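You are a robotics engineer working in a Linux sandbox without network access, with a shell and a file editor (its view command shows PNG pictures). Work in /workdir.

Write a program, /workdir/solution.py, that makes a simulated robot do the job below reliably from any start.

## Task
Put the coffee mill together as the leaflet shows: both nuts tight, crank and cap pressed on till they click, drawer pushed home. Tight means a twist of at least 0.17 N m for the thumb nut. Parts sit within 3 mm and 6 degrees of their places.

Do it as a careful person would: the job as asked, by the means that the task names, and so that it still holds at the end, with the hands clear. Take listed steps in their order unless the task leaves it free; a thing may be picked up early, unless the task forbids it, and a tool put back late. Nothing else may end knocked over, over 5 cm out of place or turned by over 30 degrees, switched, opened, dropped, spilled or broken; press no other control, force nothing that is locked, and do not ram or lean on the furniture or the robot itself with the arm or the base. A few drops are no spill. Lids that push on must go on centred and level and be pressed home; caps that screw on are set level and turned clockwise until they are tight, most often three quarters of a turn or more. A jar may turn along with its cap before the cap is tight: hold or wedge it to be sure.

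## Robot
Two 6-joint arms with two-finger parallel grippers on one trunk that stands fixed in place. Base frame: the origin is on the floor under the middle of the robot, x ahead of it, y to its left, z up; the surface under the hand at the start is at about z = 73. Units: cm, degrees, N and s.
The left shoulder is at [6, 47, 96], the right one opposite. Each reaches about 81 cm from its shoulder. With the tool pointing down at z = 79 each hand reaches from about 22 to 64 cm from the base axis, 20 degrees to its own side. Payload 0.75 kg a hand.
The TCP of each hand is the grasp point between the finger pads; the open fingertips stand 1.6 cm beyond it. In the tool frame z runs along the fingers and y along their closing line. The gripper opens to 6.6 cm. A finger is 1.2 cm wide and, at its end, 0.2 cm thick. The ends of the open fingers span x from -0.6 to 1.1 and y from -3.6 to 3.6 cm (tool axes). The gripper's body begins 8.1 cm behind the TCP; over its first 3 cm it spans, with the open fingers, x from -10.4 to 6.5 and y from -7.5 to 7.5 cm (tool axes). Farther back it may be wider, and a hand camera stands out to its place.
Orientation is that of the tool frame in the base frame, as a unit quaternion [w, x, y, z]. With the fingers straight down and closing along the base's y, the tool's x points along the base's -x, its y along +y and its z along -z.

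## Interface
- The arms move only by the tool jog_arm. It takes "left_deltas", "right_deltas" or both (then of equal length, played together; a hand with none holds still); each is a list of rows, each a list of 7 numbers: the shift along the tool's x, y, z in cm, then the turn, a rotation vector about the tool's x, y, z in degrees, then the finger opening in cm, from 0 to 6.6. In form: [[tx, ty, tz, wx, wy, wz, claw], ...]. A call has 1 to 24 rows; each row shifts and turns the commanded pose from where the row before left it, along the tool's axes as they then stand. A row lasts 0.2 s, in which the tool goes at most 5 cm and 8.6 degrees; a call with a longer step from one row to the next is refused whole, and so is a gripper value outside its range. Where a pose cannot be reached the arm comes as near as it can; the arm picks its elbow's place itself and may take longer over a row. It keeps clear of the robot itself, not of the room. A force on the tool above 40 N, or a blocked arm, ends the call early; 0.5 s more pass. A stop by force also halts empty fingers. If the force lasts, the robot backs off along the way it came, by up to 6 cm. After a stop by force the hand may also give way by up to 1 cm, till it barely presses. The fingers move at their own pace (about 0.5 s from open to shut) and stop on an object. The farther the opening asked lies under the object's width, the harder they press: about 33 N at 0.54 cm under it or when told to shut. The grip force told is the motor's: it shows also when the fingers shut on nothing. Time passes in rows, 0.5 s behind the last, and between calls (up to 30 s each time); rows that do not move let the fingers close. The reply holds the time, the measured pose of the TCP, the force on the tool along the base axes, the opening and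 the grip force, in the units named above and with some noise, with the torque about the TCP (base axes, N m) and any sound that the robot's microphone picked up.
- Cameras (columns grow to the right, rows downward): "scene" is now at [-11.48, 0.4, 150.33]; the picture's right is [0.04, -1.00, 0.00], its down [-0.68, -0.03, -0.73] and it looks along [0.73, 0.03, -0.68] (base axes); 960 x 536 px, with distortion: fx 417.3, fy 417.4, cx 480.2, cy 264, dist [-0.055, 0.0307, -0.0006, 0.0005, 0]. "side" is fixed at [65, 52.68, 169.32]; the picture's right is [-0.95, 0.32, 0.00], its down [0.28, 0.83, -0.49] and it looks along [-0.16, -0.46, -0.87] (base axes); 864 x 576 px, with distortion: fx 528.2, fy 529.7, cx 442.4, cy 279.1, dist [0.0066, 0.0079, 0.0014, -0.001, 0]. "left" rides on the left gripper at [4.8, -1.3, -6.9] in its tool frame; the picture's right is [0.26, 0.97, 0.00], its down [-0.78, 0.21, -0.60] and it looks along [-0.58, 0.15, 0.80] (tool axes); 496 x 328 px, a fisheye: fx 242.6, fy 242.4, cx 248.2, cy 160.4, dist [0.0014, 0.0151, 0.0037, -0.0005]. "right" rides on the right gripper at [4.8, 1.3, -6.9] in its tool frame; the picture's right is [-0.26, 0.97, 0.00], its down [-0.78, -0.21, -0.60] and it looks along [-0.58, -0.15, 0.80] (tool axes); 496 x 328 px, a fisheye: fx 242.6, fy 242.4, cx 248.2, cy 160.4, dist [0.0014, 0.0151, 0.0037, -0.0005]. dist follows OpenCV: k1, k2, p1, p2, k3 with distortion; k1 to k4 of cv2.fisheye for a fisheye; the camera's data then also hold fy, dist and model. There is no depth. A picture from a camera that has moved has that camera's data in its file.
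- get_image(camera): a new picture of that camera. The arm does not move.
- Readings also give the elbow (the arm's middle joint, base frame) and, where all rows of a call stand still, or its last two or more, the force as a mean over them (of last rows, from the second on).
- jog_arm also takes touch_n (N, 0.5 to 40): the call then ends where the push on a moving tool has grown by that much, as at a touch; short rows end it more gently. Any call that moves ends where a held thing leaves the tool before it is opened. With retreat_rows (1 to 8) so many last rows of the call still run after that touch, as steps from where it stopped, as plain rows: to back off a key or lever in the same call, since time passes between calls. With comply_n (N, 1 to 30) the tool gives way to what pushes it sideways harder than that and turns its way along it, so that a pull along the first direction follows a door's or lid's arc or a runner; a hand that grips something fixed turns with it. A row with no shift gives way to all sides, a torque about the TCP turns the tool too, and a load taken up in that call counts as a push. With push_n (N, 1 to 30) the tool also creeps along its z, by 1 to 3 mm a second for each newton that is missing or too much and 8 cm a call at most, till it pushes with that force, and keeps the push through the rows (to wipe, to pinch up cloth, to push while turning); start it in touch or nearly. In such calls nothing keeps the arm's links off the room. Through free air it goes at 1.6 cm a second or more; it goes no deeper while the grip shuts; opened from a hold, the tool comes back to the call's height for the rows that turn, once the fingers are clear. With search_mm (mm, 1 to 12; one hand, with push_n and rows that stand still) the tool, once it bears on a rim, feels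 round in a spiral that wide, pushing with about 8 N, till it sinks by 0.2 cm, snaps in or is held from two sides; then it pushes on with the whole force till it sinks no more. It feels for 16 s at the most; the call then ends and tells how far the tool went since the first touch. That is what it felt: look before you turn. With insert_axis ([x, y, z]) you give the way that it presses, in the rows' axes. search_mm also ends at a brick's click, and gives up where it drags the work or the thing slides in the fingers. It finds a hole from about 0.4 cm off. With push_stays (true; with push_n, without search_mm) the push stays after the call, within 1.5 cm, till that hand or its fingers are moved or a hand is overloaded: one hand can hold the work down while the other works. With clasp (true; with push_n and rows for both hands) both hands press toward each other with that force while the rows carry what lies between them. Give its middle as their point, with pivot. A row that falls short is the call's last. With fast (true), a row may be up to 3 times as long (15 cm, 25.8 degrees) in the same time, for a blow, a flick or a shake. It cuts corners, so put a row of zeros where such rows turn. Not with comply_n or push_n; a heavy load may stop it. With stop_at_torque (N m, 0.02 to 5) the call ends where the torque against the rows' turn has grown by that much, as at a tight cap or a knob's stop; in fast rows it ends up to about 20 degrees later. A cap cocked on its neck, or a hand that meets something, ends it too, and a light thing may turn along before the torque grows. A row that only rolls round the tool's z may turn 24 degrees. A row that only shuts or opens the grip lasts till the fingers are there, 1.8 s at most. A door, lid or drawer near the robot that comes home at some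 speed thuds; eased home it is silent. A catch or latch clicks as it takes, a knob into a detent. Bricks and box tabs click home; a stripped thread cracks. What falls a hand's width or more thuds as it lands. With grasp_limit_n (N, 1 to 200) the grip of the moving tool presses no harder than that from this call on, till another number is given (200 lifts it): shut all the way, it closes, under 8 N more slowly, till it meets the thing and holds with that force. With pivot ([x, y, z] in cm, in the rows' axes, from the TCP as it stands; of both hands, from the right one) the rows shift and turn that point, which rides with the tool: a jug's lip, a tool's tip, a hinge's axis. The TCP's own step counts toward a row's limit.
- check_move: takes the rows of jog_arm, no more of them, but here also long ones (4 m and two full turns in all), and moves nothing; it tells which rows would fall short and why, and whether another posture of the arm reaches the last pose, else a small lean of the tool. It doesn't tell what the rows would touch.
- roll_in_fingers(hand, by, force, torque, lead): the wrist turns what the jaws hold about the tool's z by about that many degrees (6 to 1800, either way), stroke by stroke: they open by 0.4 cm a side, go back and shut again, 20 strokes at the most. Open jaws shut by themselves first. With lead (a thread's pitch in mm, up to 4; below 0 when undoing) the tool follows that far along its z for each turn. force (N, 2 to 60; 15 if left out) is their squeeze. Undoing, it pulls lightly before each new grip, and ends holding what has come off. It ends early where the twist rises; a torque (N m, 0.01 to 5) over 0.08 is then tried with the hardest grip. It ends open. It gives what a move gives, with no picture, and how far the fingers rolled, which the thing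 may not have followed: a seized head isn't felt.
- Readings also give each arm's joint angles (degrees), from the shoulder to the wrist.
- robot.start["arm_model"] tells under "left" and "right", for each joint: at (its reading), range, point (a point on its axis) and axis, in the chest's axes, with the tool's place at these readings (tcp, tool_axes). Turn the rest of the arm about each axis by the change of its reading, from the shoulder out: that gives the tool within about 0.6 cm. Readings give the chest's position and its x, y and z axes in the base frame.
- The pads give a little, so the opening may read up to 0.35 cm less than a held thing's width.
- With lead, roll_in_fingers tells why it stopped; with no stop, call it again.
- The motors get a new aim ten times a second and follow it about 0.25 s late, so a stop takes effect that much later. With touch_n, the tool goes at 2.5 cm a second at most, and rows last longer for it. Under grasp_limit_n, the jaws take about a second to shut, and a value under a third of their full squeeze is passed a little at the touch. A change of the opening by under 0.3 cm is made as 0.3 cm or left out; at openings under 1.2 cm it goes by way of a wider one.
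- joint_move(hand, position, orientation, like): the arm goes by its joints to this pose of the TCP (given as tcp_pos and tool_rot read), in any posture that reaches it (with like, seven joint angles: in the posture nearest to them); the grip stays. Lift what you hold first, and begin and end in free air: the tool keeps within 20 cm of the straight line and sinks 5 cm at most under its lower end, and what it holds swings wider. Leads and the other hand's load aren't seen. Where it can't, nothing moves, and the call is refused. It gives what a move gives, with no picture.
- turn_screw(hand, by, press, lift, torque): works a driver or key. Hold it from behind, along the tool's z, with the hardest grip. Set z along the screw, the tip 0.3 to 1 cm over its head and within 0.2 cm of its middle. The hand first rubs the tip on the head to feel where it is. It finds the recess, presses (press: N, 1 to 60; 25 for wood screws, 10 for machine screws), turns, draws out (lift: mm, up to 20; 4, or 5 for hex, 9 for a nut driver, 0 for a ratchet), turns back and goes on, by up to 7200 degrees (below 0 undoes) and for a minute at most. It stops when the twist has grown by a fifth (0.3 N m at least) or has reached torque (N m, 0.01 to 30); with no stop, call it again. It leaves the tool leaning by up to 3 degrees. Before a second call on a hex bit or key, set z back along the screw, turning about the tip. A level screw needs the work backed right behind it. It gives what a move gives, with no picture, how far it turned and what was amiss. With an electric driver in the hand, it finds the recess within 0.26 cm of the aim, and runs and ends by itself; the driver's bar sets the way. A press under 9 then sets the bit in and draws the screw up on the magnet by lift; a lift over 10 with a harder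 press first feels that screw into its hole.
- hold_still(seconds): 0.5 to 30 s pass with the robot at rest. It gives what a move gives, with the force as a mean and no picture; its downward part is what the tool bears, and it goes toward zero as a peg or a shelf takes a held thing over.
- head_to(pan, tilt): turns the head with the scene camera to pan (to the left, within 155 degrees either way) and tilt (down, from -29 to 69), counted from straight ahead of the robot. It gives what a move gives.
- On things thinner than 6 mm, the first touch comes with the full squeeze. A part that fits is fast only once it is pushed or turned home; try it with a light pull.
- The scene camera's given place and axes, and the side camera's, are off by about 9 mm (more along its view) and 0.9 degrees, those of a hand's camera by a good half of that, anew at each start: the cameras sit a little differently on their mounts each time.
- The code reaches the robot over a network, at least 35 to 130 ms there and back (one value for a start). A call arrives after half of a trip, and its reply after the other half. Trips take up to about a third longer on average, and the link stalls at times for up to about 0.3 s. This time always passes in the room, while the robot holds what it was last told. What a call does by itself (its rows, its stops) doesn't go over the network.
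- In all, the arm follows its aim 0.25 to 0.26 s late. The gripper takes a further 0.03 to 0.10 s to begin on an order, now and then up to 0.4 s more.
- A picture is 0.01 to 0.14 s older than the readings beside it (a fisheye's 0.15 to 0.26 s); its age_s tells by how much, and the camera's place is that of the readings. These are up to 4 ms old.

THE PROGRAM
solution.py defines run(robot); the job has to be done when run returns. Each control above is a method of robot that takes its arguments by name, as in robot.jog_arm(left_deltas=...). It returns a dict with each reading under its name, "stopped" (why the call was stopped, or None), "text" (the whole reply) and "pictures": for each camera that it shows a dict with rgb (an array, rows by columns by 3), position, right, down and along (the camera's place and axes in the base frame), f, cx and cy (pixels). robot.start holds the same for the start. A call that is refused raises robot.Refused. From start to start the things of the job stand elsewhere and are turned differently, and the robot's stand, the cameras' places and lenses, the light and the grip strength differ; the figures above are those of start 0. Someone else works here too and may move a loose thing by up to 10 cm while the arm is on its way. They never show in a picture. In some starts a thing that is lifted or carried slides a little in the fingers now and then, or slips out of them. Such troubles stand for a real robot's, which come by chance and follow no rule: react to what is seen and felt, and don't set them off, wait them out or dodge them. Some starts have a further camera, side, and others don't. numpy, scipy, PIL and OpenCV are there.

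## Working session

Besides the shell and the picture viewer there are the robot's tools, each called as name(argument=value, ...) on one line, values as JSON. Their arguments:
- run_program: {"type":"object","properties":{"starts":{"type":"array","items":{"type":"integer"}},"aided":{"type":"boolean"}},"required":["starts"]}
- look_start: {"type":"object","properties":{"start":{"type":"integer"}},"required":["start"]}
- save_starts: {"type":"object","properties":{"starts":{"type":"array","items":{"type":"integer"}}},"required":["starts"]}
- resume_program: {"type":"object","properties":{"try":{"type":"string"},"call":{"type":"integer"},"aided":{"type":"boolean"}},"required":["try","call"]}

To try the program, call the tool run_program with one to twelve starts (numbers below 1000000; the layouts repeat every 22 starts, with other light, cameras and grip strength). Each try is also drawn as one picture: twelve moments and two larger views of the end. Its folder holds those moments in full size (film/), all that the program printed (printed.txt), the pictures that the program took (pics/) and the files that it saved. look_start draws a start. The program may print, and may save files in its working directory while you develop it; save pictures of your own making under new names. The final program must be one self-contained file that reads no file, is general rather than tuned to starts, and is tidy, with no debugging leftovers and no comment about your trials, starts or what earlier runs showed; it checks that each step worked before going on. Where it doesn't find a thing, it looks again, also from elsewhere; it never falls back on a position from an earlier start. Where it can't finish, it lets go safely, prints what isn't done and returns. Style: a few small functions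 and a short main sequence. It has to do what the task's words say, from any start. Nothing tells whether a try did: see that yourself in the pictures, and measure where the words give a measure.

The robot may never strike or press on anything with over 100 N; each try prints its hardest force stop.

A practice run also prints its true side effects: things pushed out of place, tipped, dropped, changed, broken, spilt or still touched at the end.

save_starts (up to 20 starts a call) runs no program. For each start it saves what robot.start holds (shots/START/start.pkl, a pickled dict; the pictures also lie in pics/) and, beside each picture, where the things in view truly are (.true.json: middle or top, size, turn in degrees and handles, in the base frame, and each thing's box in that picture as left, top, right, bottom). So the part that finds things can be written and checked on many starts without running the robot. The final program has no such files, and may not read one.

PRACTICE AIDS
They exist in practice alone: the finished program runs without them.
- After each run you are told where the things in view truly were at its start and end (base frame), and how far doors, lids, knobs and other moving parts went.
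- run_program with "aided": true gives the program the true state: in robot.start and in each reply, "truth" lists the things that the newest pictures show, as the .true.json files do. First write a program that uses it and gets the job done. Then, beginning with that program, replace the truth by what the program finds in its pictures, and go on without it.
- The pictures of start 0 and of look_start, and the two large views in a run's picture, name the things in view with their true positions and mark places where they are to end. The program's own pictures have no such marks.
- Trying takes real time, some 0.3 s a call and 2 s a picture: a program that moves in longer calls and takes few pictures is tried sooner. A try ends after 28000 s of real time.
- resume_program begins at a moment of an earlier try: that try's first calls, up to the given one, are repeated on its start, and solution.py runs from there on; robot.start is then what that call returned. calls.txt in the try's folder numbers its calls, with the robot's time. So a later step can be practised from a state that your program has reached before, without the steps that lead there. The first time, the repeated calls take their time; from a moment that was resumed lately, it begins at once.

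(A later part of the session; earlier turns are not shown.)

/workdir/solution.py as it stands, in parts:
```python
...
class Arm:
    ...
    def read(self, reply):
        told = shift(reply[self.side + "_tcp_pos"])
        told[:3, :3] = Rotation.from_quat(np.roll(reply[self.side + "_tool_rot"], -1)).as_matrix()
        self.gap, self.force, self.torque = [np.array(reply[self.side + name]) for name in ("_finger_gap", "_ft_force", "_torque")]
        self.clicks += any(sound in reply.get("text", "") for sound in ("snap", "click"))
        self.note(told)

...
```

```bash
cd /workdir && cat > t_b.py <<'E'
import glob,re,numpy as np
for r in sorted(glob.glob('runs/04[24]_start*')):
    L=open(r+'/log.txt').read();out=[]
    for seg in L.split('> screw_down')[1:]:
        seg=seg[:seg.index('CHECKPOINT')]
        T=np.array([float(l.split()[7]) for l in seg.split('\n') if ' stroke ' in l]);T=np.median(T[:len(T)//5*5].reshape(-1,5),1)
        H=[float(l.split()[5]) for l in seg.split('\n') if ' nut z ' in l]
        out.append('%s h %.2f'%(' '.join('%5.2f'%t for t in (T-T[0])[-4:]),H[-1]))
    print(r[5:],' | '.join(out))
E
python3 t_b.py; cat src/[a-g]_*.py > solution.py; python3 -m py_compile solution.py; cp -r src bak/src_0016; md5sum solution.py
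```

```text
042_start101  0.07  0.06  0.08  0.30 h 0.07 |  0.05  0.07  0.06  0.34 h 0.09
042_start103  0.02  0.02  0.04  0.22 h 0.03 |  0.01  0.04  0.03  0.28 h 0.09
a77e8eb1a0a78fa5ed65389144c4ca79  solution.pyTraceback (most recent call last):
  File "/workdir/t_b.py", line 5, in <module>
    seg=seg[:seg.index('CHECKPOINT')]
             ~~~~~~~~~^^^^^^^^^^^^^^
ValueError: substring not found
```

```bash
cd /workdir && sed -i "s/seg=seg\[:seg.index('CHECKPOINT')\]/seg=seg.split('CHECKPOINT')[0]/; s/^        T=np.array/        if seg.count(' stroke ')<5: out.append('(aborted)');continue\n        T=np.array/" t_b.py && python3 t_b.py
```

```text
042_start101  0.07  0.06  0.08  0.30 h 0.07 |  0.05  0.07  0.06  0.34 h 0.09
042_start103  0.02  0.02  0.04  0.22 h 0.03 |  0.01  0.04  0.03  0.28 h 0.09
042_start108  0.00  0.01  0.02 h 0.37 |  0.03  0.03  0.06  0.32 h 0.04 |  0.07  0.05  0.09  0.10 h 0.08
042_start109  0.01  0.01  0.08  0.33 h 0.05 |  0.01  0.07  0.14  0.29 h 0.15
042_start111  0.05  0.06  0.07  0.32 h 0.06 |  0.08  0.06  0.05  0.05 h 0.04
042_start112  0.17  0.14  0.14  0.13 h 0.07 |  0.04  0.03  0.02  0.24 h 0.12
042_start113 (aborted) |  0.06  0.06  0.05  0.07 h -0.06 |  0.00  0.03  0.04 h -0.09 |  0.00  0.27 h -0.16 |  0.04  0.01  0.03  0.23 h 0.08
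042_start115  0.03  0.04  0.20  0.26 h 0.07 |  0.17  0.12  0.07  0.07 h 0.08
042_start116  0.02  0.04  0.03  0.34 h 0.07 |  0.06  0.06  0.06  0.27 h 0.12
042_start117 -0.03 -0.01 -0.01  0.34 h 0.04 |  0.16  0.13  0.17  0.10 h 0.10
042_start121  0.02  0.04  0.06  0.30 h 0.07 |  0.03  0.07  0.06  0.18 h -0.03 |  0.05  0.09  0.13  0.08 h 0.09
042_start123  0.04  0.04  0.07  0.35 h 0.04 |  0.02  0.04  0.06  0.32 h 0.07
044_start132  0.02  0.04  0.05  0.23 h 0.06 |  0.03  0.22  0.17  0.11 h 0.16
044_start136  0.02  0.01  0.04  0.27 h 0.07 |  0.05  0.17  0.21  0.24 h 0.08
044_start140  0.13  0.09  0.09  0.14 h 0.10 | -0.01  0.00  0.02  0.25 h 0.11
044_start141  0.01  0.18  0.22  0.26 h 0.06 |  0.20  0.21  0.13  0.09 h 0.13
044_start142  0.07  0.18  0.22  0.28 h 0.06 |  0.15  0.17  0.17  0.20 h 0.11
044_start144  0.08  0.09  0.10  0.15 h 0.09 |  0.08  0.11  0.11  0.15 h 0.08
044_start145  0.13  0.19  0.20  0.26 h 0.06 |  0.13  0.11  0.10  0.08 h 0.19
044_start146  0.01  0.01  0.01  0.27 h 0.08 |  0.04  0.03  0.05  0.28 h 0.05
044_start148  0.02  0.03  0.06  0.22 h 0.07 |  0.02  0.04  0.04  0.24 h 0.15
044_start149  0.05  0.06  0.04  0.27 h 0.07 |  0.18  0.09  0.04  0.03 h 0.06
044_start150  0.02  0.03  0.01  0.34 h 0.05 |  0.15  0.19  0.21  0.21 h 0.07
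044_start151  0.13  0.13  0.14  0.20 h 0.05 |  0.03  0.03  0.21  0.26 h 0.11
```

```bash
cd /workdir && cat > t_n.py <<'E'
import sys,re,numpy as np
for a in sys.argv[1:]:
    r,k=a.split(':');L=open(f'runs/{r}/log.txt').read();seg=L.split('> screw_down')[int(k)].split('CHECKPOINT')[0];print(a)
    T=[]
    for l in seg.split('\n'):
        if ' nut z ' in l:
            if T: print('     strokes',T)
            T=[];print(l[14:])
        if ' stroke ' in l: s=l.split();T.append((float(s[7]),float(s[8])));n=s[4]
    print('     strokes',T,n)
E
python3 t_n.py 042_start111:2 044_start149:2 044_start145:2 044_start144:1
```

```text
042_start111:2
   nut z 0.67 sup 0.74 true [ 4.4 -4.5  9.4] tilt 0 yaw -48.0 err [0.06 0.01 0.06] box 0.58 mill [-0.06  0.04 -2.35]
     strokes [(0.21, 3.43), (0.21, 3.43), (0.25, 3.43), (0.2, 3.43), (0.21, 3.43)]
   nut z 0.64 sup 0.78 true [ 4.4 -4.5  9.4] tilt 0 yaw -48.0 err [0.07 0.01 0.03] box 0.52 mill [-0.11  0.03 -2.21]
     strokes [(0.16, 3.4), (0.17, 3.43), (0.15, 3.37), (0.21, 3.4), (0.12, 3.43)]
   nut z 0.59 sup 0.79 true [ 4.4 -4.4  9.3] tilt 0 yaw 112.0 err [-0.02 -0.07  0.09] box 0.55 mill [-0.18 -0.01 -2.35]
     strokes [(0.14, 3.37), (0.2, 3.4), (0.22, 3.43), (0.13, 3.37), (0.21, 3.4)]
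   nut z 0.54 sup 0.79 true [ 4.4 -4.4  9.3] tilt 0 yaw -86.0 err [-0.01 -0.06  0.03] box 0.54 mill [-0.23 -0.04 -2.33]
     strokes [(0.17, 3.43), (0.16, 3.37), (0.2, 3.4), (0.24, 3.43), (0.15, 3.37)]
   nut z 0.47 sup 0.78 true [ 4.3 -4.4  9.2] tilt 0 yaw 75.0 err [ 0.08 -0.06  0.07] box 0.54 mill [-0.27 -0.06 -2.54]
     strokes [(0.17, 3.4), (0.24, 3.43), (0.19, 3.43), (0.22, 3.4), (0.23, 3.37)]
   nut z 0.43 sup 0.76 true [ 4.4 -4.4  9.2] tilt 0 yaw -124.0 err [-0.02 -0.06  0.02] box 0.55 mill [-0.26 -0.09 -2.99]
     strokes [(0.21, 3.43), (0.27, 3.4), (0.21, 3.37), (0.24, 3.43), (0.23, 3.4)]
   nut z 0.38 sup 0.77 true [ 4.4 -4.4  9.1] tilt 0 yaw 37.0 err [-0.01 -0.07  0.08] box 0.53 mill [-0.34 -0.1  -2.67]
     strokes [(0.19, 3.37), (0.19, 3.43), (0.21, 3.37), (0.24, 3.37), (0.19, 3.43)]
   nut z 0.32 sup 0.80 true [ 4.4 -4.4  9.1] tilt 0 yaw -161.0 err [ 0.   -0.04  0.02] box 0.54 mill [-0.32 -0.1  -3.37]
     strokes [(0.2, 3.37), (0.15, 3.37), (0.15, 3.43), (0.19, 3.37), (0.22, 3.37)]
   nut z 0.26 sup 0.79 true [ 4.4 -4.4  9. ] tilt 0 yaw 0.0 err [ 0.   -0.04  0.06] box 0.55 mill [-0.33 -0.11 -3.45]
     strokes [(0.21, 3.43), (0.18, 3.37), (0.21, 3.37), (0.18, 3.43), (0.22, 3.37)]
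   nut z 0.19 sup 0.79 true [ 4.4 -4.4  9. ] tilt 0 yaw 161.0 err [ 0.01 -0.04 -0.01] box 0.53 mill [-0.45 -0.13 -3.36]
     strokes [(0.14, 3.4), (0.22, 3.43), (0.2, 3.37), (0.2, 3.4), (0.19, 3.43)]
   nut z 0.16 sup 0.82 true [ 4.4 -4.4  8.9] tilt 0 yaw -37.0 err [ 0.02 -0.01  0.06] box 0.57 mill [-0.46 -0.18 -3.93]
     strokes [(0.17, 3.37), (0.2, 3.4), (0.21, 3.37), (0.18, 3.37), (0.08, 3.4)]
   nut z 0.10 sup 0.81 true [ 4.5 -4.4  8.8] tilt 0 yaw 125.0 err [-0.08 -0.01  0.1 ] box 0.54 mill [-0.45 -0.21 -4.34]
     strokes [(0.2, 3.37), (0.21, 3.43), (0.19, 3.4), (0.24, 3.37), (0.4, 3.43)]
   nut z 0.05 sup 0.77 true [ 4.4 -4.3  8.8] tilt 0 yaw -72.0 err [ 0.03 -0.11  0.05] box 0.54 mill [-0.47 -0.23 -4.63]
     strokes [(0.24, 3.37), (0.06, 3.37), (0.29, 3.37), (0.31, 3.37), (0.29, 3.37)]
   nut z 0.05 sup 0.81 true [ 4.4 -4.4  8.8] tilt 0 yaw -83.0 err [ 0.02 -0.01  0.04] box 0.54 mill [-0.49 -0.26 -4.82]
     strokes [(0.15, 3.37), (0.29, 3.37), (0.24, 3.37), (0.32, 3.4), (0.27, 3.4)]
   nut z 0.06 sup 0.80 true [ 4.3 -4.4  8.8] tilt 0 yaw -84.0 err [0.12 0.   0.06] box 0.57 mill [-0.56 -0.25 -4.74]
     strokes [(0.21, 3.4), (0.27, 3.4), (0.26, 3.4), (0.22, 3.4), (0.31, 3.4)]
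   nut z 0.04 sup 0.82 true [ 4.5 -4.4  8.8] tilt 0 yaw -86.0 err [-0.06 -0.09  0.04] box 0.56 mill [-0.55 -0.3  -5.34]
     strokes [(0.3, 3.4), (0.26, 3.4), (0.24, 3.4), (0.25, 3.4), (0.27, 3.4)] 5
044_start149:2
   nut z 0.70 sup 0.73 true [ 4.4 -4.4  9.4] tilt 0 yaw 45.0 err [ 0.05 -0.    0.09] box 0.61 mill [ 0.08  0.21 -1.75]
     strokes [(0.08, 3.45), (0.12, 3.45), (0.12, 3.45), (0.09, 3.45), (0.1, 3.45)]
   nut z 0.65 sup 0.76 true [ 4.4 -4.5  9.4] tilt 0 yaw 47.0 err [0.04 0.07 0.05] box 0.55 mill [ 0.12  0.23 -1.62]
     strokes [(0.13, 3.42), (0.18, 3.36), (0.15, 3.39), (0.13, 3.36), (0.17, 3.45)]
   nut z 0.66 sup 0.78 true [ 4.5 -4.3  9.4] tilt 0 yaw -72.0 err [-0.04 -0.08  0.05] box 0.61 mill [ 0.13  0.21 -1.89]
     strokes [(0.1, 3.45), (0.14, 3.36), (0.15, 3.39), (0.14, 3.36), (0.14, 3.42)]
   nut z 0.63 sup 0.78 true [ 4.5 -4.4  9.3] tilt 0 yaw 170.0 err [-0.04  0.02  0.13] box 0.61 mill [ 0.14  0.11 -2.07]
     strokes [(0.15, 3.45), (0.19, 3.39), (0.13, 3.39), (0.13, 3.36), (0.13, 3.42)]
   nut z 0.61 sup 0.77 true [ 4.4 -4.4  9.3] tilt 0 yaw 52.0 err [ 0.06 -0.08  0.11] box 0.61 mill [ 0.1   0.08 -1.98]
     strokes [(0.16, 3.36), (0.13, 3.39), (0.13, 3.36), (0.16, 3.45), (0.13, 3.45)]
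   nut z 0.57 sup 0.76 true [ 4.5 -4.4  9.3] tilt 0 yaw -66.0 err [-0.04  0.02  0.07] box 0.62 mill [ 0.09  0.04 -2.41]
     strokes [(0.16, 3.36), (0.15, 3.39), (0.19, 3.45), (0.13, 3.42), (0.16, 3.36)]
   nut z 0.54 sup 0.76 true [ 4.4 -4.5  9.2] tilt 0 yaw 177.0 err [0.06 0.02 0.14] box 0.60 mill [ 0.03  0.03 -2.38]
     strokes [(0.15, 3.39), (0.15, 3.36), (0.15, 3.42), (0.13, 3.45), (0.18, 3.36)]
   nut z 0.50 sup 0.77 true [ 4.4 -4.4  9.2] tilt 0 yaw 60.0 err [-0.02 -0.06  0.1 ] box 0.60 mill [ 0.04 -0.02 -2.94]
     strokes [(0.12, 3.39), (0.12, 3.45), (0.18, 3.42), (0.15, 3.36), (0.14, 3.39)]
   nut z 0.47 sup 0.78 true [ 4.3 -4.4  9.2] tilt 0 yaw -56.0 err [ 0.08 -0.05  0.07] box 0.60 mill [ 0.02 -0.03 -3.15]
     strokes [(0.13, 3.36), (0.15, 3.42), (0.17, 3.45), (0.16, 3.36), (0.13, 3.39)]
   nut z 0.45 sup 0.77 true [ 4.4 -4.5  9.1] tilt 0 yaw -175.0 err [-0.02  0.04  0.14] box 0.61 mill [-0.09 -0.04 -3.26]
     strokes [(0.16, 3.36), (0.12, 3.42), (0.15, 3.36), (0.13, 3.39), (0.14, 3.39)]
   nut z 0.39 sup 0.76 true [ 4.4 -4.3  9.1] tilt 0 yaw 68.0 err [ 0.   -0.13  0.09] box 0.62 mill [-0.07 -0.1  -3.98]
     strokes [(0.16, 3.42), (0.12, 3.42), (0.14, 3.36), (0.12, 3.39), (0.15, 3.36)]
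   nut z 0.34 sup 0.76 true [ 4.4 -4.4  9.1] tilt 0 yaw -49.0 err [ 0.   -0.05  0.03] box 0.55 mill [-0.09 -0.09 -4.07]
     strokes [(0.17, 3.42), (0.11, 3.36), (0.12, 3.39), (0.13, 3.39), (0.16, 3.45)]
   nut z 0.33 sup 0.76 true [ 4.4 -4.4  9. ] tilt 0 yaw -166.0 err [ 0.   -0.03  0.13] box 0.60 mill [-0.11 -0.13 -4.35]
     strokes [(0.16, 3.42), (0.11, 3.36), (0.15, 3.39), (0.14, 3.36), (0.12, 3.42)]
   nut z 0.28 sup 0.77 true [ 4.4 -4.4  9. ] tilt 0 yaw 76.0 err [ 0.   -0.05  0.07] box 0.56 mill [-0.08 -0.14 -4.56]
     strokes [(0.11, 3.45), (0.13, 3.39), (0.11, 3.39), (0.13, 3.45), (0.11, 3.42)]
   nut z 0.26 sup 0.77 true [ 4.4 -4.4  9. ] tilt 0 yaw -40.0 err [ 0.   -0.04  0.05] box 0.50 mill [-0.1  -0.18 -4.31]
     strokes [(0.15, 3.45), (0.13, 3.39), (0.1, 3.36), (0.13, 3.45), (0.14, 3.45)]
   nut z 0.20 sup 0.77 true [ 4.4 -4.4  8.9] tilt 0 yaw -158.0 err [ 0.   -0.05  0.1 ] box 0.55 mill [-0.06 -0.14 -4.3 ]
     strokes [(0.19, 3.36), (0.17, 3.39), (0.17, 3.36), (0.1, 3.42), (0.12, 3.36)]
   nut z 0.19 sup 0.74 true [ 4.4 -4.4  8.9] tilt 0 yaw 84.0 err [ 0.   -0.03  0.08] box 0.62 mill [-0.17 -0.2  -4.06]
     strokes [(0.14, 3.36), (0.13, 3.39), (0.12, 3.45), (0.1, 3.42), (0.13, 3.36)]
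   nut z 0.17 sup 0.75 true [ 4.4 -4.3  8.9] tilt 0 yaw -34.0 err [ 0.02 -0.1   0.06] box 0.60 mill [-0.18 -0.31 -4.92]
     strokes [(0.12, 3.39), (0.16, 3.36), (0.1, 3.42), (0.12, 3.45), (0.11, 3.36)]
   nut z 0.11 sup 0.74 true [ 4.4 -4.4  8.8] tilt 0 yaw -153.0 err [ 0.01 -0.02  0.1 ] box 0.57 mill [-0.23 -0.36 -5.52]
     strokes [(0.14, 3.39), (0.13, 3.36), (0.1, 3.42), (-0.01, 3.36), (0.11, 3.39)]
   nut z 0.10 sup 0.74 true [ 4.4 -4.3  8.8] tilt 0 yaw 89.0 err [ 0.02 -0.1   0.1 ] box 0.61 mill [-0.27 -0.39 -5.62]
     strokes [(0.08, 3.39), (0.15, 3.45), (0.32, 3.42), (0.31, 3.42), (0.26, 3.42)]
   nut z 0.07 sup 0.75 true [ 4.5 -4.4  8.8] tilt 0 yaw 18.0 err [-0.06 -0.08  0.07] box 0.61 mill [-0.29 -0.44 -6.04]
     strokes [(0.26, 3.42), (0.28, 3.42), (0.35, 3.42), (0.29, 3.42), (0.23, 3.42)]
   nut z 0.04 sup 0.75 true [ 4.5 -4.4  8.8] tilt 0 yaw 16.0 err [-0.06 -0.1   0.04] box 0.51 mill [-0.31 -0.44 -6.07]
     strokes [(0.19, 3.42), (0.25, 3.42), (0.25, 3.42), (0.17, 3.42), (0.15, 3.42)]
   nut z 0.05 sup 0.76 true [ 4.4 -4.4  8.8] tilt 0 yaw 13.0 err [ 0.04 -0.08  0.05] box 0.58 mill [-0.28 -0.45 -6.19]
     strokes [(0.14, 3.45), (0.15, 3.45), (0.16, 3.45), (0.14, 3.45), (0.12, 3.45)]
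   nut z 0.06 sup 0.75 true [ 4.5 -4.4  8.8] tilt 0 yaw 12.0 err [-0.06 -0.1   0.05] box 0.58 mill [-0.32 -0.48 -6.17]
     strokes [(0.13, 3.45), (0.09, 3.45), (0.11, 3.45), (0.13, 3.45), (0.16, 3.45)] 3
044_start145:2
   nut z 0.86 sup 0.76 true [ 4.3 -4.4  9.4] tilt 0 yaw 111.0 err [ 0.1  -0.05  0.25] box 0.66 mill [ 0.1   0.17 -3.44]
     strokes [(0.11, 3.38), (0.11, 3.38), (0.09, 3.38), (0.06, 3.38), (0.09, 3.38)]
   nut z 0.76 sup 0.80 true [ 4.4 -4.4  9.4] tilt 0 yaw 112.0 err [ 0.01 -0.02  0.15] box 0.64 mill [ 0.14  0.15 -3.46]
     strokes [(0.13, 3.36), (0.11, 3.38), (0.13, 3.36), (0.08, 3.44), (0.11, 3.38)]
   nut z 0.76 sup 0.77 true [ 4.3 -4.4  9.3] tilt 0 yaw -85.0 err [ 0.11 -0.02  0.25] box 0.66 mill [ 0.14  0.08 -3.94]
     strokes [(0.12, 3.44), (0.12, 3.44), (0.11, 3.38), (0.08, 3.36), (0.13, 3.44)]
   nut z 0.67 sup 0.77 true [ 4.3 -4.4  9.3] tilt 0 yaw 75.0 err [ 0.11 -0.02  0.16] box 0.66 mill [ 0.15  0.03 -4.08]
     strokes [(0.17, 3.38), (0.11, 3.36), (0.13, 3.44), (0.14, 3.38), (0.12, 3.36)]
   nut z 0.61 sup 0.77 true [ 4.3 -4.4  9.2] tilt 0 yaw -124.0 err [ 0.11 -0.02  0.21] box 0.67 mill [ 0.1   0.   -4.11]
     strokes [(0.13, 3.44), (0.14, 3.38), (0.11, 3.36), (0.09, 3.42), (0.11, 3.36)]
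   nut z 0.55 sup 0.76 true [ 4.5 -4.3  9.2] tilt 0 yaw 37.0 err [-0.07 -0.1   0.15] box 0.67 mill [ 0.11 -0.04 -4.55]
     strokes [(0.17, 3.36), (0.1, 3.42), (0.13, 3.36), (0.12, 3.38), (0.14, 3.42)]
   nut z 0.50 sup 0.77 true [ 4.4 -4.4  9.1] tilt 0 yaw -162.0 err [0.02 0.01 0.2 ] box 0.66 mill [ 0.07 -0.06 -4.68]
     strokes [(0.11, 3.36), (0.1, 3.38), (0.13, 3.42), (0.1, 3.36), (0.08, 3.38)]
   nut z 0.45 sup 0.75 true [ 4.4 -4.4  9.1] tilt 0 yaw 0.0 err [0.02 0.   0.15] box 0.66 mill [ 0.08 -0.09 -5.02]
     strokes [(0.09, 3.42), (0.16, 3.36), (0.17, 3.38), (0.08, 3.44), (0.09, 3.36)]
   nut z 0.45 sup 0.75 true [ 4.3 -4.4  9. ] tilt 0 yaw 162.0 err [0.12 0.01 0.24] box 0.65 mill [ 0.06 -0.15 -5.39]
     strokes [(0.09, 3.38), (0.1, 3.44), (0.1, 3.44), (0.11, 3.38), (0.15, 3.44)]
   nut z 0.37 sup 0.75 true [ 4.4 -4.4  9. ] tilt 0 yaw -39.0 err [ 0.05 -0.07  0.17] box 0.68 mill [ 0.03 -0.2  -5.42]
     strokes [(0.14, 3.36), (0.08, 3.38), (0.09, 3.44), (0.11, 3.44), (0.11, 3.38)]
   nut z 0.26 sup 0.74 true [ 4.5 -4.5  8.9] tilt 0 yaw 123.0 err [-0.06  0.03  0.16] box 0.66 mill [-0.01 -0.18 -5.5 ]
     strokes [(0.14, 3.36), (0.08, 3.44), (0.14, 3.38), (0.15, 3.36), (0.09, 3.44)]
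   nut z 0.27 sup 0.72 true [ 4.4 -4.4  8.8] tilt 0 yaw -76.0 err [ 0.06 -0.07  0.26] box 0.62 mill [-0.02 -0.24 -5.75]
     strokes [(0.13, 3.38), (0.12, 3.36), (0.13, 3.44), (0.08, 3.38), (0.31, 3.36)]
   nut z 0.19 sup 0.74 true [ 4.4 -4.5  8.8] tilt 0 yaw 84.0 err [0.03 0.04 0.18] box 0.66 mill [-0.06 -0.27 -5.59]
     strokes [(0.31, 3.44), (0.23, 3.44), (0.22, 3.44), (0.19, 3.44), (0.21, 3.44)]
   nut z 0.17 sup 0.75 true [ 4.4 -4.4  8.8] tilt 0 yaw 73.0 err [ 0.05 -0.06  0.17] box 0.63 mill [-0.09 -0.31 -5.87]
     strokes [(0.21, 3.44), (0.15, 3.44), (0.2, 3.44), (0.29, 3.36), (0.16, 3.36)]
   nut z 0.21 sup 0.75 true [ 4.4 -4.5  8.8] tilt 0 yaw 71.0 err [0.03 0.03 0.21] box 0.66 mill [-0.1  -0.36 -6.34]
     strokes [(0.24, 3.36), (0.19, 3.44), (0.15, 3.44), (0.19, 3.44), (0.19, 3.36)]
   nut z 0.19 sup 0.75 true [ 4.5 -4.4  8.8] tilt 0 yaw 70.0 err [-0.04 -0.04  0.18] box 0.64 mill [-0.12 -0.4  -6.4 ]
     strokes [(0.23, 3.36), (0.17, 3.36), (0.14, 3.36), (0.17, 3.36), (0.14, 3.36)] 5
044_start144:1
   nut z 0.71 sup 0.68 true [-4.5  4.4  9.4] tilt 0 yaw 85.0 err [0.04 0.02 0.1 ] box 0.59 mill [ 0.    0.18 -0.5 ]
     strokes [(0.04, 3.4), (0.08, 3.4), (0.01, 3.4), (0.02, 3.4), (0.04, 3.4)]
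   nut z 0.69 sup 0.69 true [-4.5  4.4  9.4] tilt 0 yaw 85.0 err [0.04 0.02 0.09] box 0.59 mill [ 0.    0.19 -0.51]
     strokes [(0.06, 3.38), (0.09, 3.35), (0.12, 3.44), (0.09, 3.38), (0.05, 3.36)]
   nut z 0.64 sup 0.66 true [-4.5  4.4  9.3] tilt 0 yaw -117.0 err [0.04 0.02 0.13] box 0.59 mill [ 0.01  0.2  -0.56]
     strokes [(0.06, 3.44), (0.08, 3.38), (0.06, 3.37), (0.05, 3.43), (0.06, 3.38)]
   nut z 0.59 sup 0.69 true [-4.5  4.4  9.3] tilt 0 yaw 44.0 err [0.04 0.02 0.08] box 0.59 mill [ 0.    0.2  -0.53]
     strokes [(0.08, 3.36), (0.05, 3.43), (0.1, 3.38), (0.05, 3.36), (0.03, 3.43)]
   nut z 0.53 sup 0.69 true [-4.5  4.4  9.2] tilt 0 yaw -157.0 err [0.04 0.02 0.12] box 0.56 mill [ 0.01  0.19 -0.5 ]
     strokes [(0.06, 3.38), (0.08, 3.36), (0.05, 3.43), (0.06, 3.38), (0.09, 3.37)]
   nut z 0.47 sup 0.69 true [-4.5  4.4  9.2] tilt 0 yaw 4.0 err [0.04 0.02 0.06] box 0.62 mill [ 0.04  0.23 -0.32]
     strokes [(0.06, 3.43), (0.04, 3.38), (0.09, 3.36), (0.05, 3.43), (0.08, 3.38)]
   nut z 0.41 sup 0.68 true [-4.5  4.4  9.1] tilt 0 yaw 163.0 err [0.04 0.02 0.11] box 0.58 mill [-0.01  0.2  -0.54]
     strokes [(0.07, 3.36), (0.01, 3.44), (0.08, 3.38), (0.07, 3.36), (0.03, 3.44)]
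   nut z 0.36 sup 0.71 true [-4.4  4.4  9.1] tilt 0 yaw -38.0 err [-0.06  0.02  0.06] box 0.57 mill [-0.   0.2 -0.5]
     strokes [(0.03, 3.38), (0.1, 3.44), (0.05, 3.46), (0.02, 3.38), (0.06, 3.44)]
   nut z 0.31 sup 0.69 true [-4.4  4.4  9. ] tilt 0 yaw 120.0 err [-0.06  0.02  0.1 ] box 0.60 mill [ 0.04  0.26 -0.24]
     strokes [(0.06, 3.44), (0.05, 3.38), (0.06, 3.44), (0.04, 3.44), (0.07, 3.38)]
   nut z 0.25 sup 0.71 true [-4.4  4.4  9. ] tilt 0 yaw -79.0 err [-0.06  0.01  0.05] box 0.61 mill [ 0.01  0.26 -0.34]
     strokes [(0.07, 3.44), (0.09, 3.46), (0.04, 3.38), (0.07, 3.44), (0.08, 3.46)]
   nut z 0.20 sup 0.71 true [-4.4  4.3  8.9] tilt 0 yaw 81.0 err [-0.06  0.12  0.09] box 0.59 mill [-0.02  0.25 -0.65]
     strokes [(0.09, 3.38), (0.07, 3.44), (0.01, 3.46), (0.04, 3.38), (0.06, 3.44)]
   nut z 0.14 sup 0.70 true [-4.4  4.4  8.8] tilt 0 yaw -121.0 err [-0.06  0.02  0.13] box 0.59 mill [-0.03  0.24 -0.57]
     strokes [(0.06, 3.44), (0.04, 3.38), (0.05, 3.44), (0.12, 3.35), (0.3, 3.43)]
   nut z 0.10 sup 0.71 true [-4.4  4.3  8.8] tilt 0 yaw 58.0 err [-0.07  0.12  0.09] box 0.60 mill [-0.02  0.23 -0.64]
     strokes [(0.08, 3.46), (0.15, 3.44), (0.1, 3.44), (0.12, 3.35), (0.13, 3.35)]
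   nut z 0.09 sup 0.73 true [-4.4  4.4  8.8] tilt 0 yaw 49.0 err [-0.06  0.02  0.09] box 0.59 mill [-0.02  0.26 -0.94]
     strokes [(0.12, 3.36), (0.11, 3.35), (0.14, 3.36), (0.16, 3.36), (0.13, 3.37)]
   nut z 0.09 sup 0.71 true [-4.4  4.4  8.8] tilt 0 yaw 48.0 err [-0.06  0.02  0.09] box 0.60 mill [ 0.    0.28 -1.08]
     strokes [(0.12, 3.36), (0.16, 3.37), (0.14, 3.37), (0.14, 3.37), (0.15, 3.37)]
   nut z 0.09 sup 0.69 true [-4.4  4.4  8.8] tilt 0 yaw 46.0 err [-0.06  0.02  0.09] box 0.60 mill [ 0.    0.28 -1.21]
     strokes [(0.19, 3.37), (0.15, 3.37), (0.19, 3.38), (0.2, 3.38), (0.21, 3.38)] 5
```

```bash
cd /workdir && head -c 1500 t_tw.py; echo; ls -la t_tw.py x?.py; grep -l "roll_in_fingers\|stop_at_torque" *.py old/* bak/*/* runs/*/solution.py 2>/dev/null | head; grep -n "CHECKPOINT 4" -B14 runs/044_start144/log.txt | cut -c1-170
```

```text
import re,sys,numpy as np
def series(run):
    out=[];cur=None
    for l in open(f'runs/{run}/log.txt'):
        w=l.split()
        if 'CHECKPOINT' in l: ck=w[4];cur=None
        if '> screw_down' in l: cur=dict(ck=ck,call=w[0],tw=[],nut=[],side=None,hold=None,end='ok');out.append(cur)
        if cur is None: continue
        if '> recover' in l: cur=None;continue
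        if 'TROUBLE' in l: cur['end']=l.split('screw_down')[-1].strip()[:60]
        m=re.search(r'jog (\w) (\d+) claw ([\d.]+) (\{.*\})? pos (\[.*?\]) F (\[.*?\]) M (\[.*?\]) gap ([\d.]+) ([\d.]+)',l)
        if m and m[4] and 'push_n' in m[4]: cur['hold']=(m[1],eval(m[6]))
        elif m and cur['hold'] and m[1]!=cur['hold'][0] and m[3]=='0.0': cur['tw'].append((eval(m[7])[2],float(m[8]),float(m[9]),int(m[2])));cur['side']=m[1]
        m=re.search(r'nut z +([-\d.]+).*true \[(.*?)\] tilt (\d+) yaw ([-\d.]+).*mill \[(.*?)\]',l)
        if m: cur['nut'].append((float(m[1]),m[2].split()[2],float(m[4]),m[5].split()))
    return out
if __name__=='__main__':
  for r in sys.argv[1:]:
    seen=set()
    for c in series(r):
        if c['ck'] in seen: print('   again',c['call'],c['end'][:50],len(c['tw']),c['nut'][-1:] );continue
        seen.add(c['ck']);t=np.array(c['tw'])
        print(r,'ck',c['ck'],c['side'],'rows',int(np.median(t[:,3])),'grip %.0f'%np.median(t[:,2]),'hold',c['hold'][1],c['end'])
        print('   M',' '.join('%d'%round(100*x) for x in t[:,0]))
        print('   nut',' '.join('%.2f/%d'%(n[0],n[2]) for 
-rw-r--r-- 1 agent agent 1554 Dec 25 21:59 t_tw.py
-rw-r--r-- 1 agent agent  728 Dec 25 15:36 x1.py
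-rw-r--r-- 1 agent agent 1581 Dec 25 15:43 x2.py
-rw-r--r-- 1 agent agent 2107 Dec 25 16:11 x3.py
-rw-r--r-- 1 agent agent  666 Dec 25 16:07 x4.py
-rw-r--r-- 1 agent agent  171 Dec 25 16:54 x5.py
-rw-r--r-- 1 agent agent   93 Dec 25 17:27 x6.py
-rw-r--r-- 1 agent agent 2691 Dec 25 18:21 x7.py
-rw-r--r-- 1 agent agent 2742 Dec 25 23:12 x8.py
x2.py
x8.py
runs/016_start6/solution.py
runs/022_start2/solution.py
runs/022_start6/solution.py
runs/023_start11/solution.py
runs/023_start2/solution.py
runs/023_start6/solution.py
runs/023_start9/solution.py
runs/024_start2/solution.py
992- 582 1497  117    jog l 10 claw 3.4  pos [51.34, 5.38, 84.24] F [-7.8, 9.3, 1.1] M [-0.27, -0.1, -0.04] gap 3.38 0.0 
993- 582 1497  117    followed left q [-46.  45.  66.  16.  45. -24.] miss [ 0.04 -0.06  0.29  0.17 -0.4  -0.37] [ 0.04  0.04 -0.05]
994- 582 1497  117   stroke 5 0 -0.0 0.2 3.38
995- 583 1500  117    jog l 10 claw 0.0  pos [51.05, 5.34, 83.97] F [-11.1, 8.7, 1.5] M [0.0, -0.39, 0.21] gap 2.38 32.6 
996- 583 1500  117    followed left q [-39.  46.  65. -15.  47.  39.] miss [-0.17  0.01  0.1   0.08 -0.05  0.73] [-0.13 -0.09 -0.07]
997- 584 1503  117    jog l 10 claw 3.4  pos [51.43, 5.44, 84.23] F [-8.6, 10.9, 0.9] M [-0.27, -0.08, -0.01] gap 3.38 0.1 
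998- 584 1503  117    followed left q [-46.  45.  67.  17.  45. -25.] miss [-0.03  0.06 -0.09 -0.11  0.17  0.05] [-0.05 -0.02 -0.04]
999- 584 1503  117   stroke 5 0 -0.0 0.21 3.38
1000- 585 1504  117    jog l 2 claw 3.4  pos [51.49, 5.35, 84.31] F [7.2, -7.7, -1.0] M [0.12, 0.18, 0.07] gap 3.38 0.1 
1001- 586 1506  117    jog l 6 claw 3.4  pos [51.41, 5.42, 88.32] F [0.7, -0.7, -6.2] M [-0.17, -0.22, -0.07] gap 3.38 0.0 
1002- 586 1506  117    followed left q [-46.  42.  64.  15.  50. -23.] miss [ 0.01  0.2  -0.26  0.18 -0.12 -0.29] [ 0.13 -0.06 -0.01]
1003- 587 1507  117    jog r 3 claw 0.0  pos [55.9, -4.55, 82.85] F [11.9, 7.5, -1.0] M [-0.11, 0.05, 0.14] gap 0.0 24.6 
1004- 588 1508  117    jog r 6 claw 0.0  pos [56.06, -4.56, 86.77] F [-0.8, 1.0, -6.3] M [0.17, -0.16, -0.19] gap 0.0 24.1 
1005- 588 1508  117    followed right q [ 32.  52.  52.  35.  53. 116.] miss [-0.02 -0.03 -0.08  0.05  0.34  0.14] [-0.07 -0.01  0.06]
1006: 588 1508  117 CHECKPOINT 4 call 588
```

```bash
cd /workdir && cat x8.py; ls runs; grep -n "M \[" runs/044_start144/log.txt | awk '$2>=540 && $2<=570' | cut -c1-150
```

```text
def turn_until_tight(bench, arm, nut, grasps):
    def look(lift=0):
        track(bench, [bench.snap(arm)])
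        return shift(lift * Z) @ arm.corrected(bench.mill.world() @ nut.goal) @ grasps
    R = bench.robot
    class Opt:
        opt = {}
        Refused = R.Refused
        def jog_arm(s, **k): return R.jog_arm(**k, **s.opt)
        def __getattr__(s, n): return getattr(R, n)
    arm.robot = O = Opt()
    def one(hands, claw=0, pace=20, force=0, rest=0, **opt):
        if norm(place(hands[0]) - arm.position()) > 0.25: arm.ease(hands[0], tolerance=0.15)
        arm.grip(claw); m0 = arm.torque; T0 = arm.hand.anchor
        O.opt = opt; why = ''
        try: arm.follow(arm.joints_for(hands[1:]), pace, None, force * Z)
        except Trouble as e: why = str(e)
        O.opt = {}; m1 = arm.torque; turned = turn_of(arm.hand.anchor @ inv(T0))[2]; later = []
        for _ in range(rest): arm.read(R.hold_still(seconds=1)); later.append(arm.torque[2])
        arm.grip(NUT_OPENING)
        log('EXP', len(hands) - 1, claw, pace, force, opt, 'turned %.1f' % turned, 'M', m0[2], m1[2], later, 'open', arm.torque[2], why)
        done = int(np.clip(np.ceil(abs(turned) / 8), 1, len(hands) - 1))
        arm.follow(arm.joints_for(hands[:done][::-1]), 20, NUT_OPENING)
    hands = look()
    for _ in range(2): one(hands, NUT_OPENING)
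    for t in (0.05, 0.1, 0.2): one(hands, NUT_OPENING, stop_at_torque=t)
    one(hands, rest=3); hands = look()
    for t in (0.06, 0.1, 0.14, 0.17, 0.2, 0.25, 0.3):
        one(hands, stop_at_torque=t)
    hands = look()
    one(hands, pace=1, rest=2); hands = look()
    for f in (-5, -10, 5):
        one(hands, force=f); one(hands, force=f); hands = look()
    for lift in (-0.2, -0.35, 0.2):
        hands = look(lift); arm.ease(shift(0.3 * Z) @ hands[0], tolerance=0.1); arm.ease(hands[0], tolerance=0.1); log('LIFT', lift)
        one(hands); one(hands); one(hands, stop_at_torque=0.2)
    hands = look()
    for d in (-0.3, 0.3):
        h = hands @ shift(d * X); log('ALONG X', d); arm.ease(h[0], tolerance=0.08); one(h); one(h)
    hands = look()
    for d in (0.3, 0.6):
        h = hands @ shift(d * Z); log('DEEPER', d); arm.ease(h[0], tolerance=0.08); one(h); one(h); one(h, stop_at_torque=0.2)
    hands = look()
    arm.follow(arm.joints_for(hands[1:]), 20, NUT_OPENING); log('UNDO')
    back = hands[::-1]
    for _ in range(2): one(back, NUT_OPENING)
    for t in (0.06, 0.1, 0.14, 0.17, 0.2, 0.25, 0.3):
        one(back, stop_at_torque=t); look()
def run(robot):
    robot = Spy(robot)
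    try:
        bench, _ = restore(robot, RESUME)
        nut = bench.parts[3]; screw_down(bench, nut)
    except Exception: log(traceback.format_exc()); print(traceback.format_exc()[-300:])
003_start10
004_start10
005_start0
005_start2
005_start7
006_start0
006_start2
006_start3
007_start0
007_start4
008_start1
008_start4
009_start1
009_start4
010_start4
011_start4
012_start4
013_start4
014_start4
015_start2
015_start6
016_start6
017_start0
017_start1
017_start3
017_start4
018_start0
018_start1
019_start0
020_start0
021_start0
021_start1
022_start2
022_start6
023_start11
023_start2
023_start6
023_start9
024_start2
025_start2
026_start2
027_start2
028_start2
029_start2
030_start2
031_start2
032_start2
033_start2
034_start0
034_start1
034_start10
034_start2
034_start3
034_start4
034_start5
034_start6
034_start7
034_start8
034_start9
035_start11
035_start12
035_start13
035_start14
035_start15
035_start16
035_start17
035_start18
035_start19
035_start20
035_start21
036_start0
036_start1
036_start10
036_start2
036_start3
036_start4
036_start5
036_start6
036_start7
036_start8
036_start9
037_start0
037_start11
037_start12
037_start13
037_start14
037_start15
037_start16
037_start17
037_start18
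037_start19
037_start20
037_start21
038_start22
038_start25
038_start33
038_start34
038_start35
038_start36
038_start37
038_start38
038_start39
038_start40
038_start42
038_start43
039_start35
040_start45
040_start46
040_start47
040_start48
040_start49
040_start50
040_start51
040_start55
040_start57
040_start59
040_start64
040_start65
041_start66
041_start70
041_start74
041_start75
041_start76
041_start78
041_start79
041_start80
041_start82
041_start83
041_start84
041_start85
042_start101
042_start103
042_start108
042_start109
042_start111
042_start112
042_start113
042_start115
042_start116
042_start117
042_start121
042_start123
043_start123
044_start132
044_start136
044_start140
044_start141
044_start142
044_start144
044_start145
044_start146
044_start148
044_start149
044_start150
044_start151
045_start152
045_start153
045_start154
045_start155
045_start156
045_start157
045_start158
045_start159
045_start160
045_start161
045_start162
045_start163
046_start160
047_start160
893: 540 1384  116    jog l 10 claw 3.4  pos [51.26, 5.25, 84.24] F [-8.6, 11.2, 1.8] M [-0.32, -0.06, -0.05] gap 3.43 0.1 
897: 542 1388  116    jog l 10 claw 0.0  pos [50.99, 5.19, 83.98] F [-10.6, 7.6, 0.9] M [-0.02, -0.33, 0.08] gap 2.35 33.3 
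899: 543 1391  116    jog l 10 claw 3.4  pos [51.33, 5.36, 84.15] F [-8.6, 10.5, 0.0] M [-0.24, -0.1, -0.08] gap 3.46 0.1 
902: 544 1394  116    jog l 10 claw 0.0  pos [50.91, 5.37, 83.92] F [-11.4, 8.5, 1.3] M [-0.06, -0.3, 0.15] gap 2.34 33.1 
904: 545 1397  116    jog l 10 claw 3.4  pos [51.28, 5.33, 84.24] F [-9.2, 10.5, 0.7] M [-0.27, -0.09, -0.06] gap 3.44 0.1 
907: 546 1400  116    jog l 11 claw 0.0  pos [50.98, 5.28, 83.98] F [-10.5, 7.5, 2.3] M [-0.13, -0.25, 0.1] gap 2.34 32.8 
909: 547 1403  116    jog l 10 claw 3.4  pos [51.3, 5.28, 84.08] F [-9.4, 10.0, 1.2] M [-0.28, -0.1, -0.04] gap 3.44 0.1 
912: 548 1406  116    jog l 10 claw 0.0  pos [50.97, 5.37, 83.83] F [-10.8, 8.5, -0.5] M [0.0, -0.3, 0.12] gap 2.35 32.7 
914: 549 1408  116    jog l 10 claw 3.4  pos [51.35, 5.32, 84.24] F [-9.2, 9.9, 1.1] M [-0.27, -0.12, 0.0] gap 3.35 0.0 
917: 550 1412  117    jog l 10 claw 0.0  pos [51.0, 5.26, 83.94] F [-9.5, 8.0, 0.8] M [-0.04, -0.32, 0.13] gap 2.36 33.1 
919: 551 1414  117    jog l 10 claw 3.4  pos [51.34, 5.33, 84.16] F [-6.7, 9.2, 0.6] M [-0.24, -0.09, -0.06] gap 3.35 0.1 
923: 553 1418  117    jog l 11 claw 0.0  pos [50.98, 5.37, 83.9] F [-11.6, 8.5, 1.8] M [-0.08, -0.36, 0.12] gap 2.36 33.2 
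925: 554 1421  117    jog l 10 claw 3.4  pos [51.23, 5.4, 84.28] F [-9.0, 10.9, 1.1] M [-0.3, -0.11, -0.04] gap 3.36 0.0 
928: 555 1424  117    jog l 10 claw 0.0  pos [51.05, 5.28, 84.02] F [-8.4, 6.6, 0.9] M [-0.06, -0.3, 0.11] gap 2.35 32.9 
930: 556 1426  117    jog l 10 claw 3.4  pos [51.32, 5.47, 84.21] F [-7.4, 7.7, 1.3] M [-0.18, -0.03, -0.04] gap 3.35 0.0 
933: 557 1430  117    jog l 11 claw 0.0  pos [51.0, 5.34, 83.96] F [-10.8, 8.4, 0.4] M [-0.03, -0.33, 0.14] gap 2.36 32.9 
935: 558 1432  117    jog l 10 claw 3.4  pos [51.35, 5.43, 84.08] F [-9.2, 10.3, 1.2] M [-0.26, -0.08, -0.08] gap 3.36 0.1 
938: 559 1435  117    jog l 10 claw 0.0  pos [51.04, 5.3, 83.85] F [-11.2, 8.8, 1.8] M [-0.03, -0.38, 0.16] gap 2.36 33.1 
940: 560 1437  117    jog l 10 claw 3.4  pos [51.33, 5.43, 84.24] F [-9.8, 9.5, 0.8] M [-0.27, -0.07, -0.04] gap 3.36 0.0 
943: 561 1441  117    jog l 10 claw 0.0  pos [51.04, 5.3, 84.01] F [-10.9, 8.3, 1.2] M [-0.01, -0.36, 0.13] gap 2.38 33.2 
945: 562 1443  117    jog l 10 claw 3.4  pos [51.47, 5.34, 84.22] F [-8.2, 10.4, 1.1] M [-0.28, -0.06, -0.03] gap 3.37 0.0 
949: 564 1447  117    jog l 10 claw 0.0  pos [51.05, 5.27, 83.95] F [-11.2, 7.5, 1.1] M [0.0, -0.32, 0.12] gap 2.36 32.7 
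951: 565 1449  117    jog l 10 claw 3.4  pos [51.35, 5.43, 84.16] F [-8.6, 9.6, 0.8] M [-0.29, -0.13, -0.03] gap 3.36 0.0 
954: 566 1452  117    jog l 10 claw 0.0  pos [51.02, 5.31, 83.92] F [-10.8, 7.9, 1.7] M [-0.01, -0.4, 0.16] gap 2.38 33.1 
956: 567 1455  117    jog l 10 claw 3.4  pos [51.43, 5.44, 84.2] F [-5.6, 4.8, 2.1] M [-0.13, 0.01, -0.02] gap 3.37 0.1 
959: 568 1458  117    jog l 10 claw 0.0  pos [51.04, 5.32, 83.96] F [-10.8, 8.2, 0.8] M [-0.01, -0.34, 0.14] gap 2.38 32.9 
961: 569 1460  117    jog l 10 claw 3.4  pos [51.34, 5.44, 84.2] F [-9.4, 9.9, 0.7] M [-0.26, -0.08, -0.05] gap 3.37 0.1 
964: 570 1464  117    jog l 10 claw 0.0  pos [51.02, 5.31, 83.96] F [-11.1, 9.8, 1.2] M [-0.05, -0.35, 0.14] gap 2.38 33.0 
```

```bash
cd /workdir && grep -l "EXP" runs/*/log.txt; for f in $(grep -l "EXP" runs/*/log.txt); do grep "EXP\|nut z\|LIFT\|ALONG\|DEEPER\|UNDO" $f | sed 's/np.float64//g; s/the left arm was stopped in//; s/the right arm was stopped in//' | cut -c15-175; done | head -90
```

```text
runs/039_start35/log.txt
   nut z 0.06 sup 0.74 true [-4.4  4.5  8.8] tilt 0 yaw -43.0 err [-0.08 -0.02  0.06] box 0.70 mill [ 0.04  0.43 -2.34]
 EXP 5 3.4 20 0 {} turned -40.1 M 0.1 -0.01 [] open -0.03 
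 EXP 5 3.4 20 0 {} turned -40.0 M -0.02 0.06 [] open 0.06 
 EXP 5 3.4 20 0 {'stop_at_torque': 0.05} turned -39.6 M 0.01 0.05 [] open 0.05 
 EXP 5 3.4 20 0 {'stop_at_torque': 0.1} turned -39.9 M -0.05 0.05 [] open 0.07 
 EXP 5 3.4 20 0 {'stop_at_torque': 0.2} turned -40.0 M -0.06 0.02 [] open 0.07 
 EXP 5 0 20 0 {} turned -40.0 M -0.06 0.21 [(0.2), (0.18), (0.12)] open 0.06 
   nut z 0.05 sup 0.73 true [-4.4  4.5  8.8] tilt 0 yaw -45.0 err [-0.07 -0.01  0.05] box 0.61 mill [ 0.07  0.48 -2.33]
 EXP 5 0 20 0 {'stop_at_torque': 0.06} turned -39.8 M -0.09 0.19 [] open 0.08 
 EXP 5 0 20 0 {'stop_at_torque': 0.1} turned -40.1 M -0.1 0.22 [] open 0.08 
 EXP 5 0 20 0 {'stop_at_torque': 0.14} turned -39.9 M -0.1 0.21 [] open 0.1 
 EXP 5 0 20 0 {'stop_at_torque': 0.17} turned -39.2 M -0.13 0.23 [] open 0.06 
 EXP 5 0 20 0 {'stop_at_torque': 0.2} turned -39.4 M -0.01 0.27 [] open 0.06 
 EXP 5 0 20 0 {'stop_at_torque': 0.25} turned -40.0 M 0.12 0.22 [] open 0.11 
 EXP 5 0 20 0 {'stop_at_torque': 0.3} turned -39.2 M -0.09 0.26 [] open 0.08 
   nut z 0.05 sup 0.73 true [-4.4  4.4  8.8] tilt 0 yaw -51.0 err [0.   0.06 0.05] box 0.64 mill [ 0.1   0.53 -3.01]
 EXP 5 0 1 0 {} turned -40.0 M 0.07 0.25 [(0.23), (0.23)] open 0.09 
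   nut z 0.04 sup 0.73 true [-4.4  4.4  8.8] tilt 0 yaw -53.0 err [0.   0.06 0.04] box 0.60 mill [ 0.12  0.54 -3.33]
 EXP 5 0 20 -5 {} turned -39.9 M -0.06 0.29 [] open 0.08 
 EXP 5 0 20 -5 {} turned -39.1 M 0.06 0.32 [] open 0.05 
   nut z 0.04 sup 0.71 true [-4.4  4.5  8.8] tilt 0 yaw -54.0 err [ 0.01 -0.03  0.04] box 0.65 mill [ 0.12  0.55 -3.34]
 EXP 5 0 20 -10 {} turned -38.9 M -0.15 0.28 [] open 0.05 
 EXP 5 0 20 -10 {} turned -39.0 M -0.02 0.32 [] open 0.08 
   nut z 0.05 sup 0.74 true [-4.3  4.5  8.8] tilt 0 yaw -55.0 err [-0.09 -0.04  0.05] box 0.65 mill [ 0.17  0.57 -3.31]
 EXP 5 0 20 5 {} turned -39.0 M -0.02 0.3 [] open 0.09 
 EXP 5 0 20 5 {} turned -39.0 M -0.14 0.3 [] open 0.07 
   nut z 0.04 sup 0.72 true [-4.4  4.4  8.8] tilt 0 yaw -56.0 err [-0.02  0.03  0.03] box 0.66 mill [ 0.14  0.58 -3.52]
   nut z 0.05 sup 0.73 true [-4.4  4.4  8.8] tilt 0 yaw -56.0 err [-0.02  0.03  0.04] box 0.66 mill [ 0.13  0.58 -3.54]
 LIFT -0.2
 EXP 5 0 20 0 {} turned -39.2 M -0.06 0.36 [] open 0.13 
 EXP 5 0 20 0 {} turned -38.8 M -0.04 0.27 [] open 0.12 
 EXP 5 0 20 0 {'stop_at_torque': 0.2} turned -39.0 M 0.01 0.39 [] open 0.11 
   nut z 0.05 sup 0.73 true [-4.4  4.4  8.8] tilt 0 yaw -57.0 err [-0.01  0.03  0.04] box 0.64 mill [ 0.14  0.59 -3.61]
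 LIFT -0.35
 EXP 5 0 20 0 {} turned -38.4 M -0.1 0.37 [] open 0.07 
 EXP 5 0 20 0 {} turned -39.0 M 0.0 0.35 [] open 0.09 
 EXP 5 0 20 0 {'stop_at_torque': 0.2} turned -38.7 M -0.11 0.34 [] open 0.07 
   nut z 0.05 sup 0.73 true [-4.4  4.3  8.8] tilt 0 yaw -58.0 err [-0.02  0.13  0.05] box 0.64 mill [ 0.14  0.6  -3.77]
 LIFT 0.2
 EXP 5 0 20 0 {} turned -39.5 M -0.17 0.19 [] open 0.08 
 EXP 5 0 20 0 {} turned -39.0 M -0.09 0.34 [] open 0.1 
 EXP 5 0 20 0 {'stop_at_torque': 0.2} turned -38.9 M -0.12 0.35 [] open 0.1 
   nut z 0.07 sup 0.69 true [-4.4  4.4  8.8] tilt 0 yaw -60.0 err [-0.02  0.04  0.06] box 0.65 mill [ 0.16  0.63 -3.81]
 ALONG X -0.3
 EXP 5 0 20 0 {} turned -39.8 M 0.02 0.18 [] open -0.01 
 EXP 5 0 20 0 {} turned -39.7 M -0.12 0.2 [] open 0.1 
 ALONG X 0.3
 EXP 5 0 20 0 {} turned -38.4 M -0.11 0.3 [] open 0.06 
 EXP 5 0 20 0 {} turned -38.7 M -0.07 0.43 [] open 0.12 
   nut z 0.04 sup 0.73 true [-4.4  4.4  8.8] tilt 0 yaw -62.0 err [-0.01  0.04  0.04] box 0.64 mill [ 0.04  0.8  -3.73]
 DEEPER 0.3
 EXP 5 0 20 0 {} turned -39.4 M -0.01 0.19 [] open 0.11 
 EXP 5 0 20 0 {} turned -39.2 M -0.2 0.35 [] open 0.15 
 EXP 5 0 20 0 {'stop_at_torque': 0.2} turned -39.6 M -0.19 0.29 [] open 0.12 
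 DEEPER 0.6
 EXP 5 0 20 0 {} turned -38.8 M -0.48 0.64 [] open 0.03 
 EXP 5 0 20 0 {} turned -38.5 M -0.45 0.32 [] open 0.07 
 EXP 5 0 20 0 {'stop_at_torque': 0.2} turned -39.2 M -0.47 0.28 [] open 0.04 
   nut z 0.04 sup 0.76 true [-4.3  4.5  8.8] tilt 0 yaw -72.0 err [-0.1  -0.04  0.04] box 0.63 mill [-0.18  1.08 -3.37]
 UNDO
 EXP 5 3.4 20 0 {} turned 39.8 M 0.04 -0.04 [] open -0.06 
 EXP 5 3.4 20 0 {} turned 40.3 M 0.01 -0.02 [] open -0.03 
 EXP 5 0 20 0 {'stop_at_torque': 0.06} turned 38.9 M -0.05 -0.34 [] open -0.08 
   nut z -0.03 sup 0.76 true [-4.3  4.5  8.8] tilt 0 yaw -71.0 err [-0.09 -0.04 -0.03] box 0.46 mill [-0.18  1.18 -3.21]
 EXP 5 0 20 0 {'stop_at_torque': 0.1} turned 39.3 M 0.22 -0.27 [] open -0.05 
   nut z -0.01 sup 0.75 true [-4.3  4.5  8.8] tilt 0 yaw -70.0 err [-0.09 -0.04 -0.02] box 0.46 mill [-0.18  1.2  -3.09]
 EXP 5 0 20 0 {'stop_at_torque': 0.14} turned 39.2 M 0.07 -0.29 [] open -0.06 
   nut z -0.02 sup 0.78 true [-4.3  4.5  8.8] tilt 0 yaw -69.0 err [-0.09 -0.04 -0.03] box 0.46 mill [-0.18  1.21 -3.03]
 EXP 5 0 20 0 {'stop_at_torque': 0.17} turned 38.9 M 0.05 -0.35 [] open -0.11 
   nut z -0.03 sup 0.75 true [-4.4  4.5  8.8] tilt 0 yaw -68.0 err [ 0.01 -0.03 -0.03] box 0.45 mill [-0.21  1.21 -2.92]
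 EXP 5 0 20 0 {'stop_at_torque': 0.2} turned 39.1 M 0.18 -0.3 [] open -0.07 
   nut z -0.03 sup 0.75 true [-4.4  4.4  8.8] tilt 0 yaw -67.0 err [ 0.    0.06 -0.03] box 0.46 mill [-0.21  1.22 -2.75]
 EXP 5 0 20 0 {'stop_at_torque': 0.25} turned 39.0 M -0.04 -0.32 [] open -0.08 
   nut z -0.02 sup 0.76 true [-4.4  4.4  8.8] tilt 0 yaw -66.0 err [ 0.    0.07 -0.02] box 0.44 mill [-0.18  1.22 -2.66]
 EXP 5 0 20 0 {'stop_at_torque': 0.3} turned 39.0 M -0.06 -0.42 [] open -0.07 
   nut z -0.02 sup 0.75 true [-4.4  4.4  8.8] tilt 0 yaw -65.0 err [ 0.    0.07 -0.02] box 0.45 mill [-0.2   1.23 -2.68]
```

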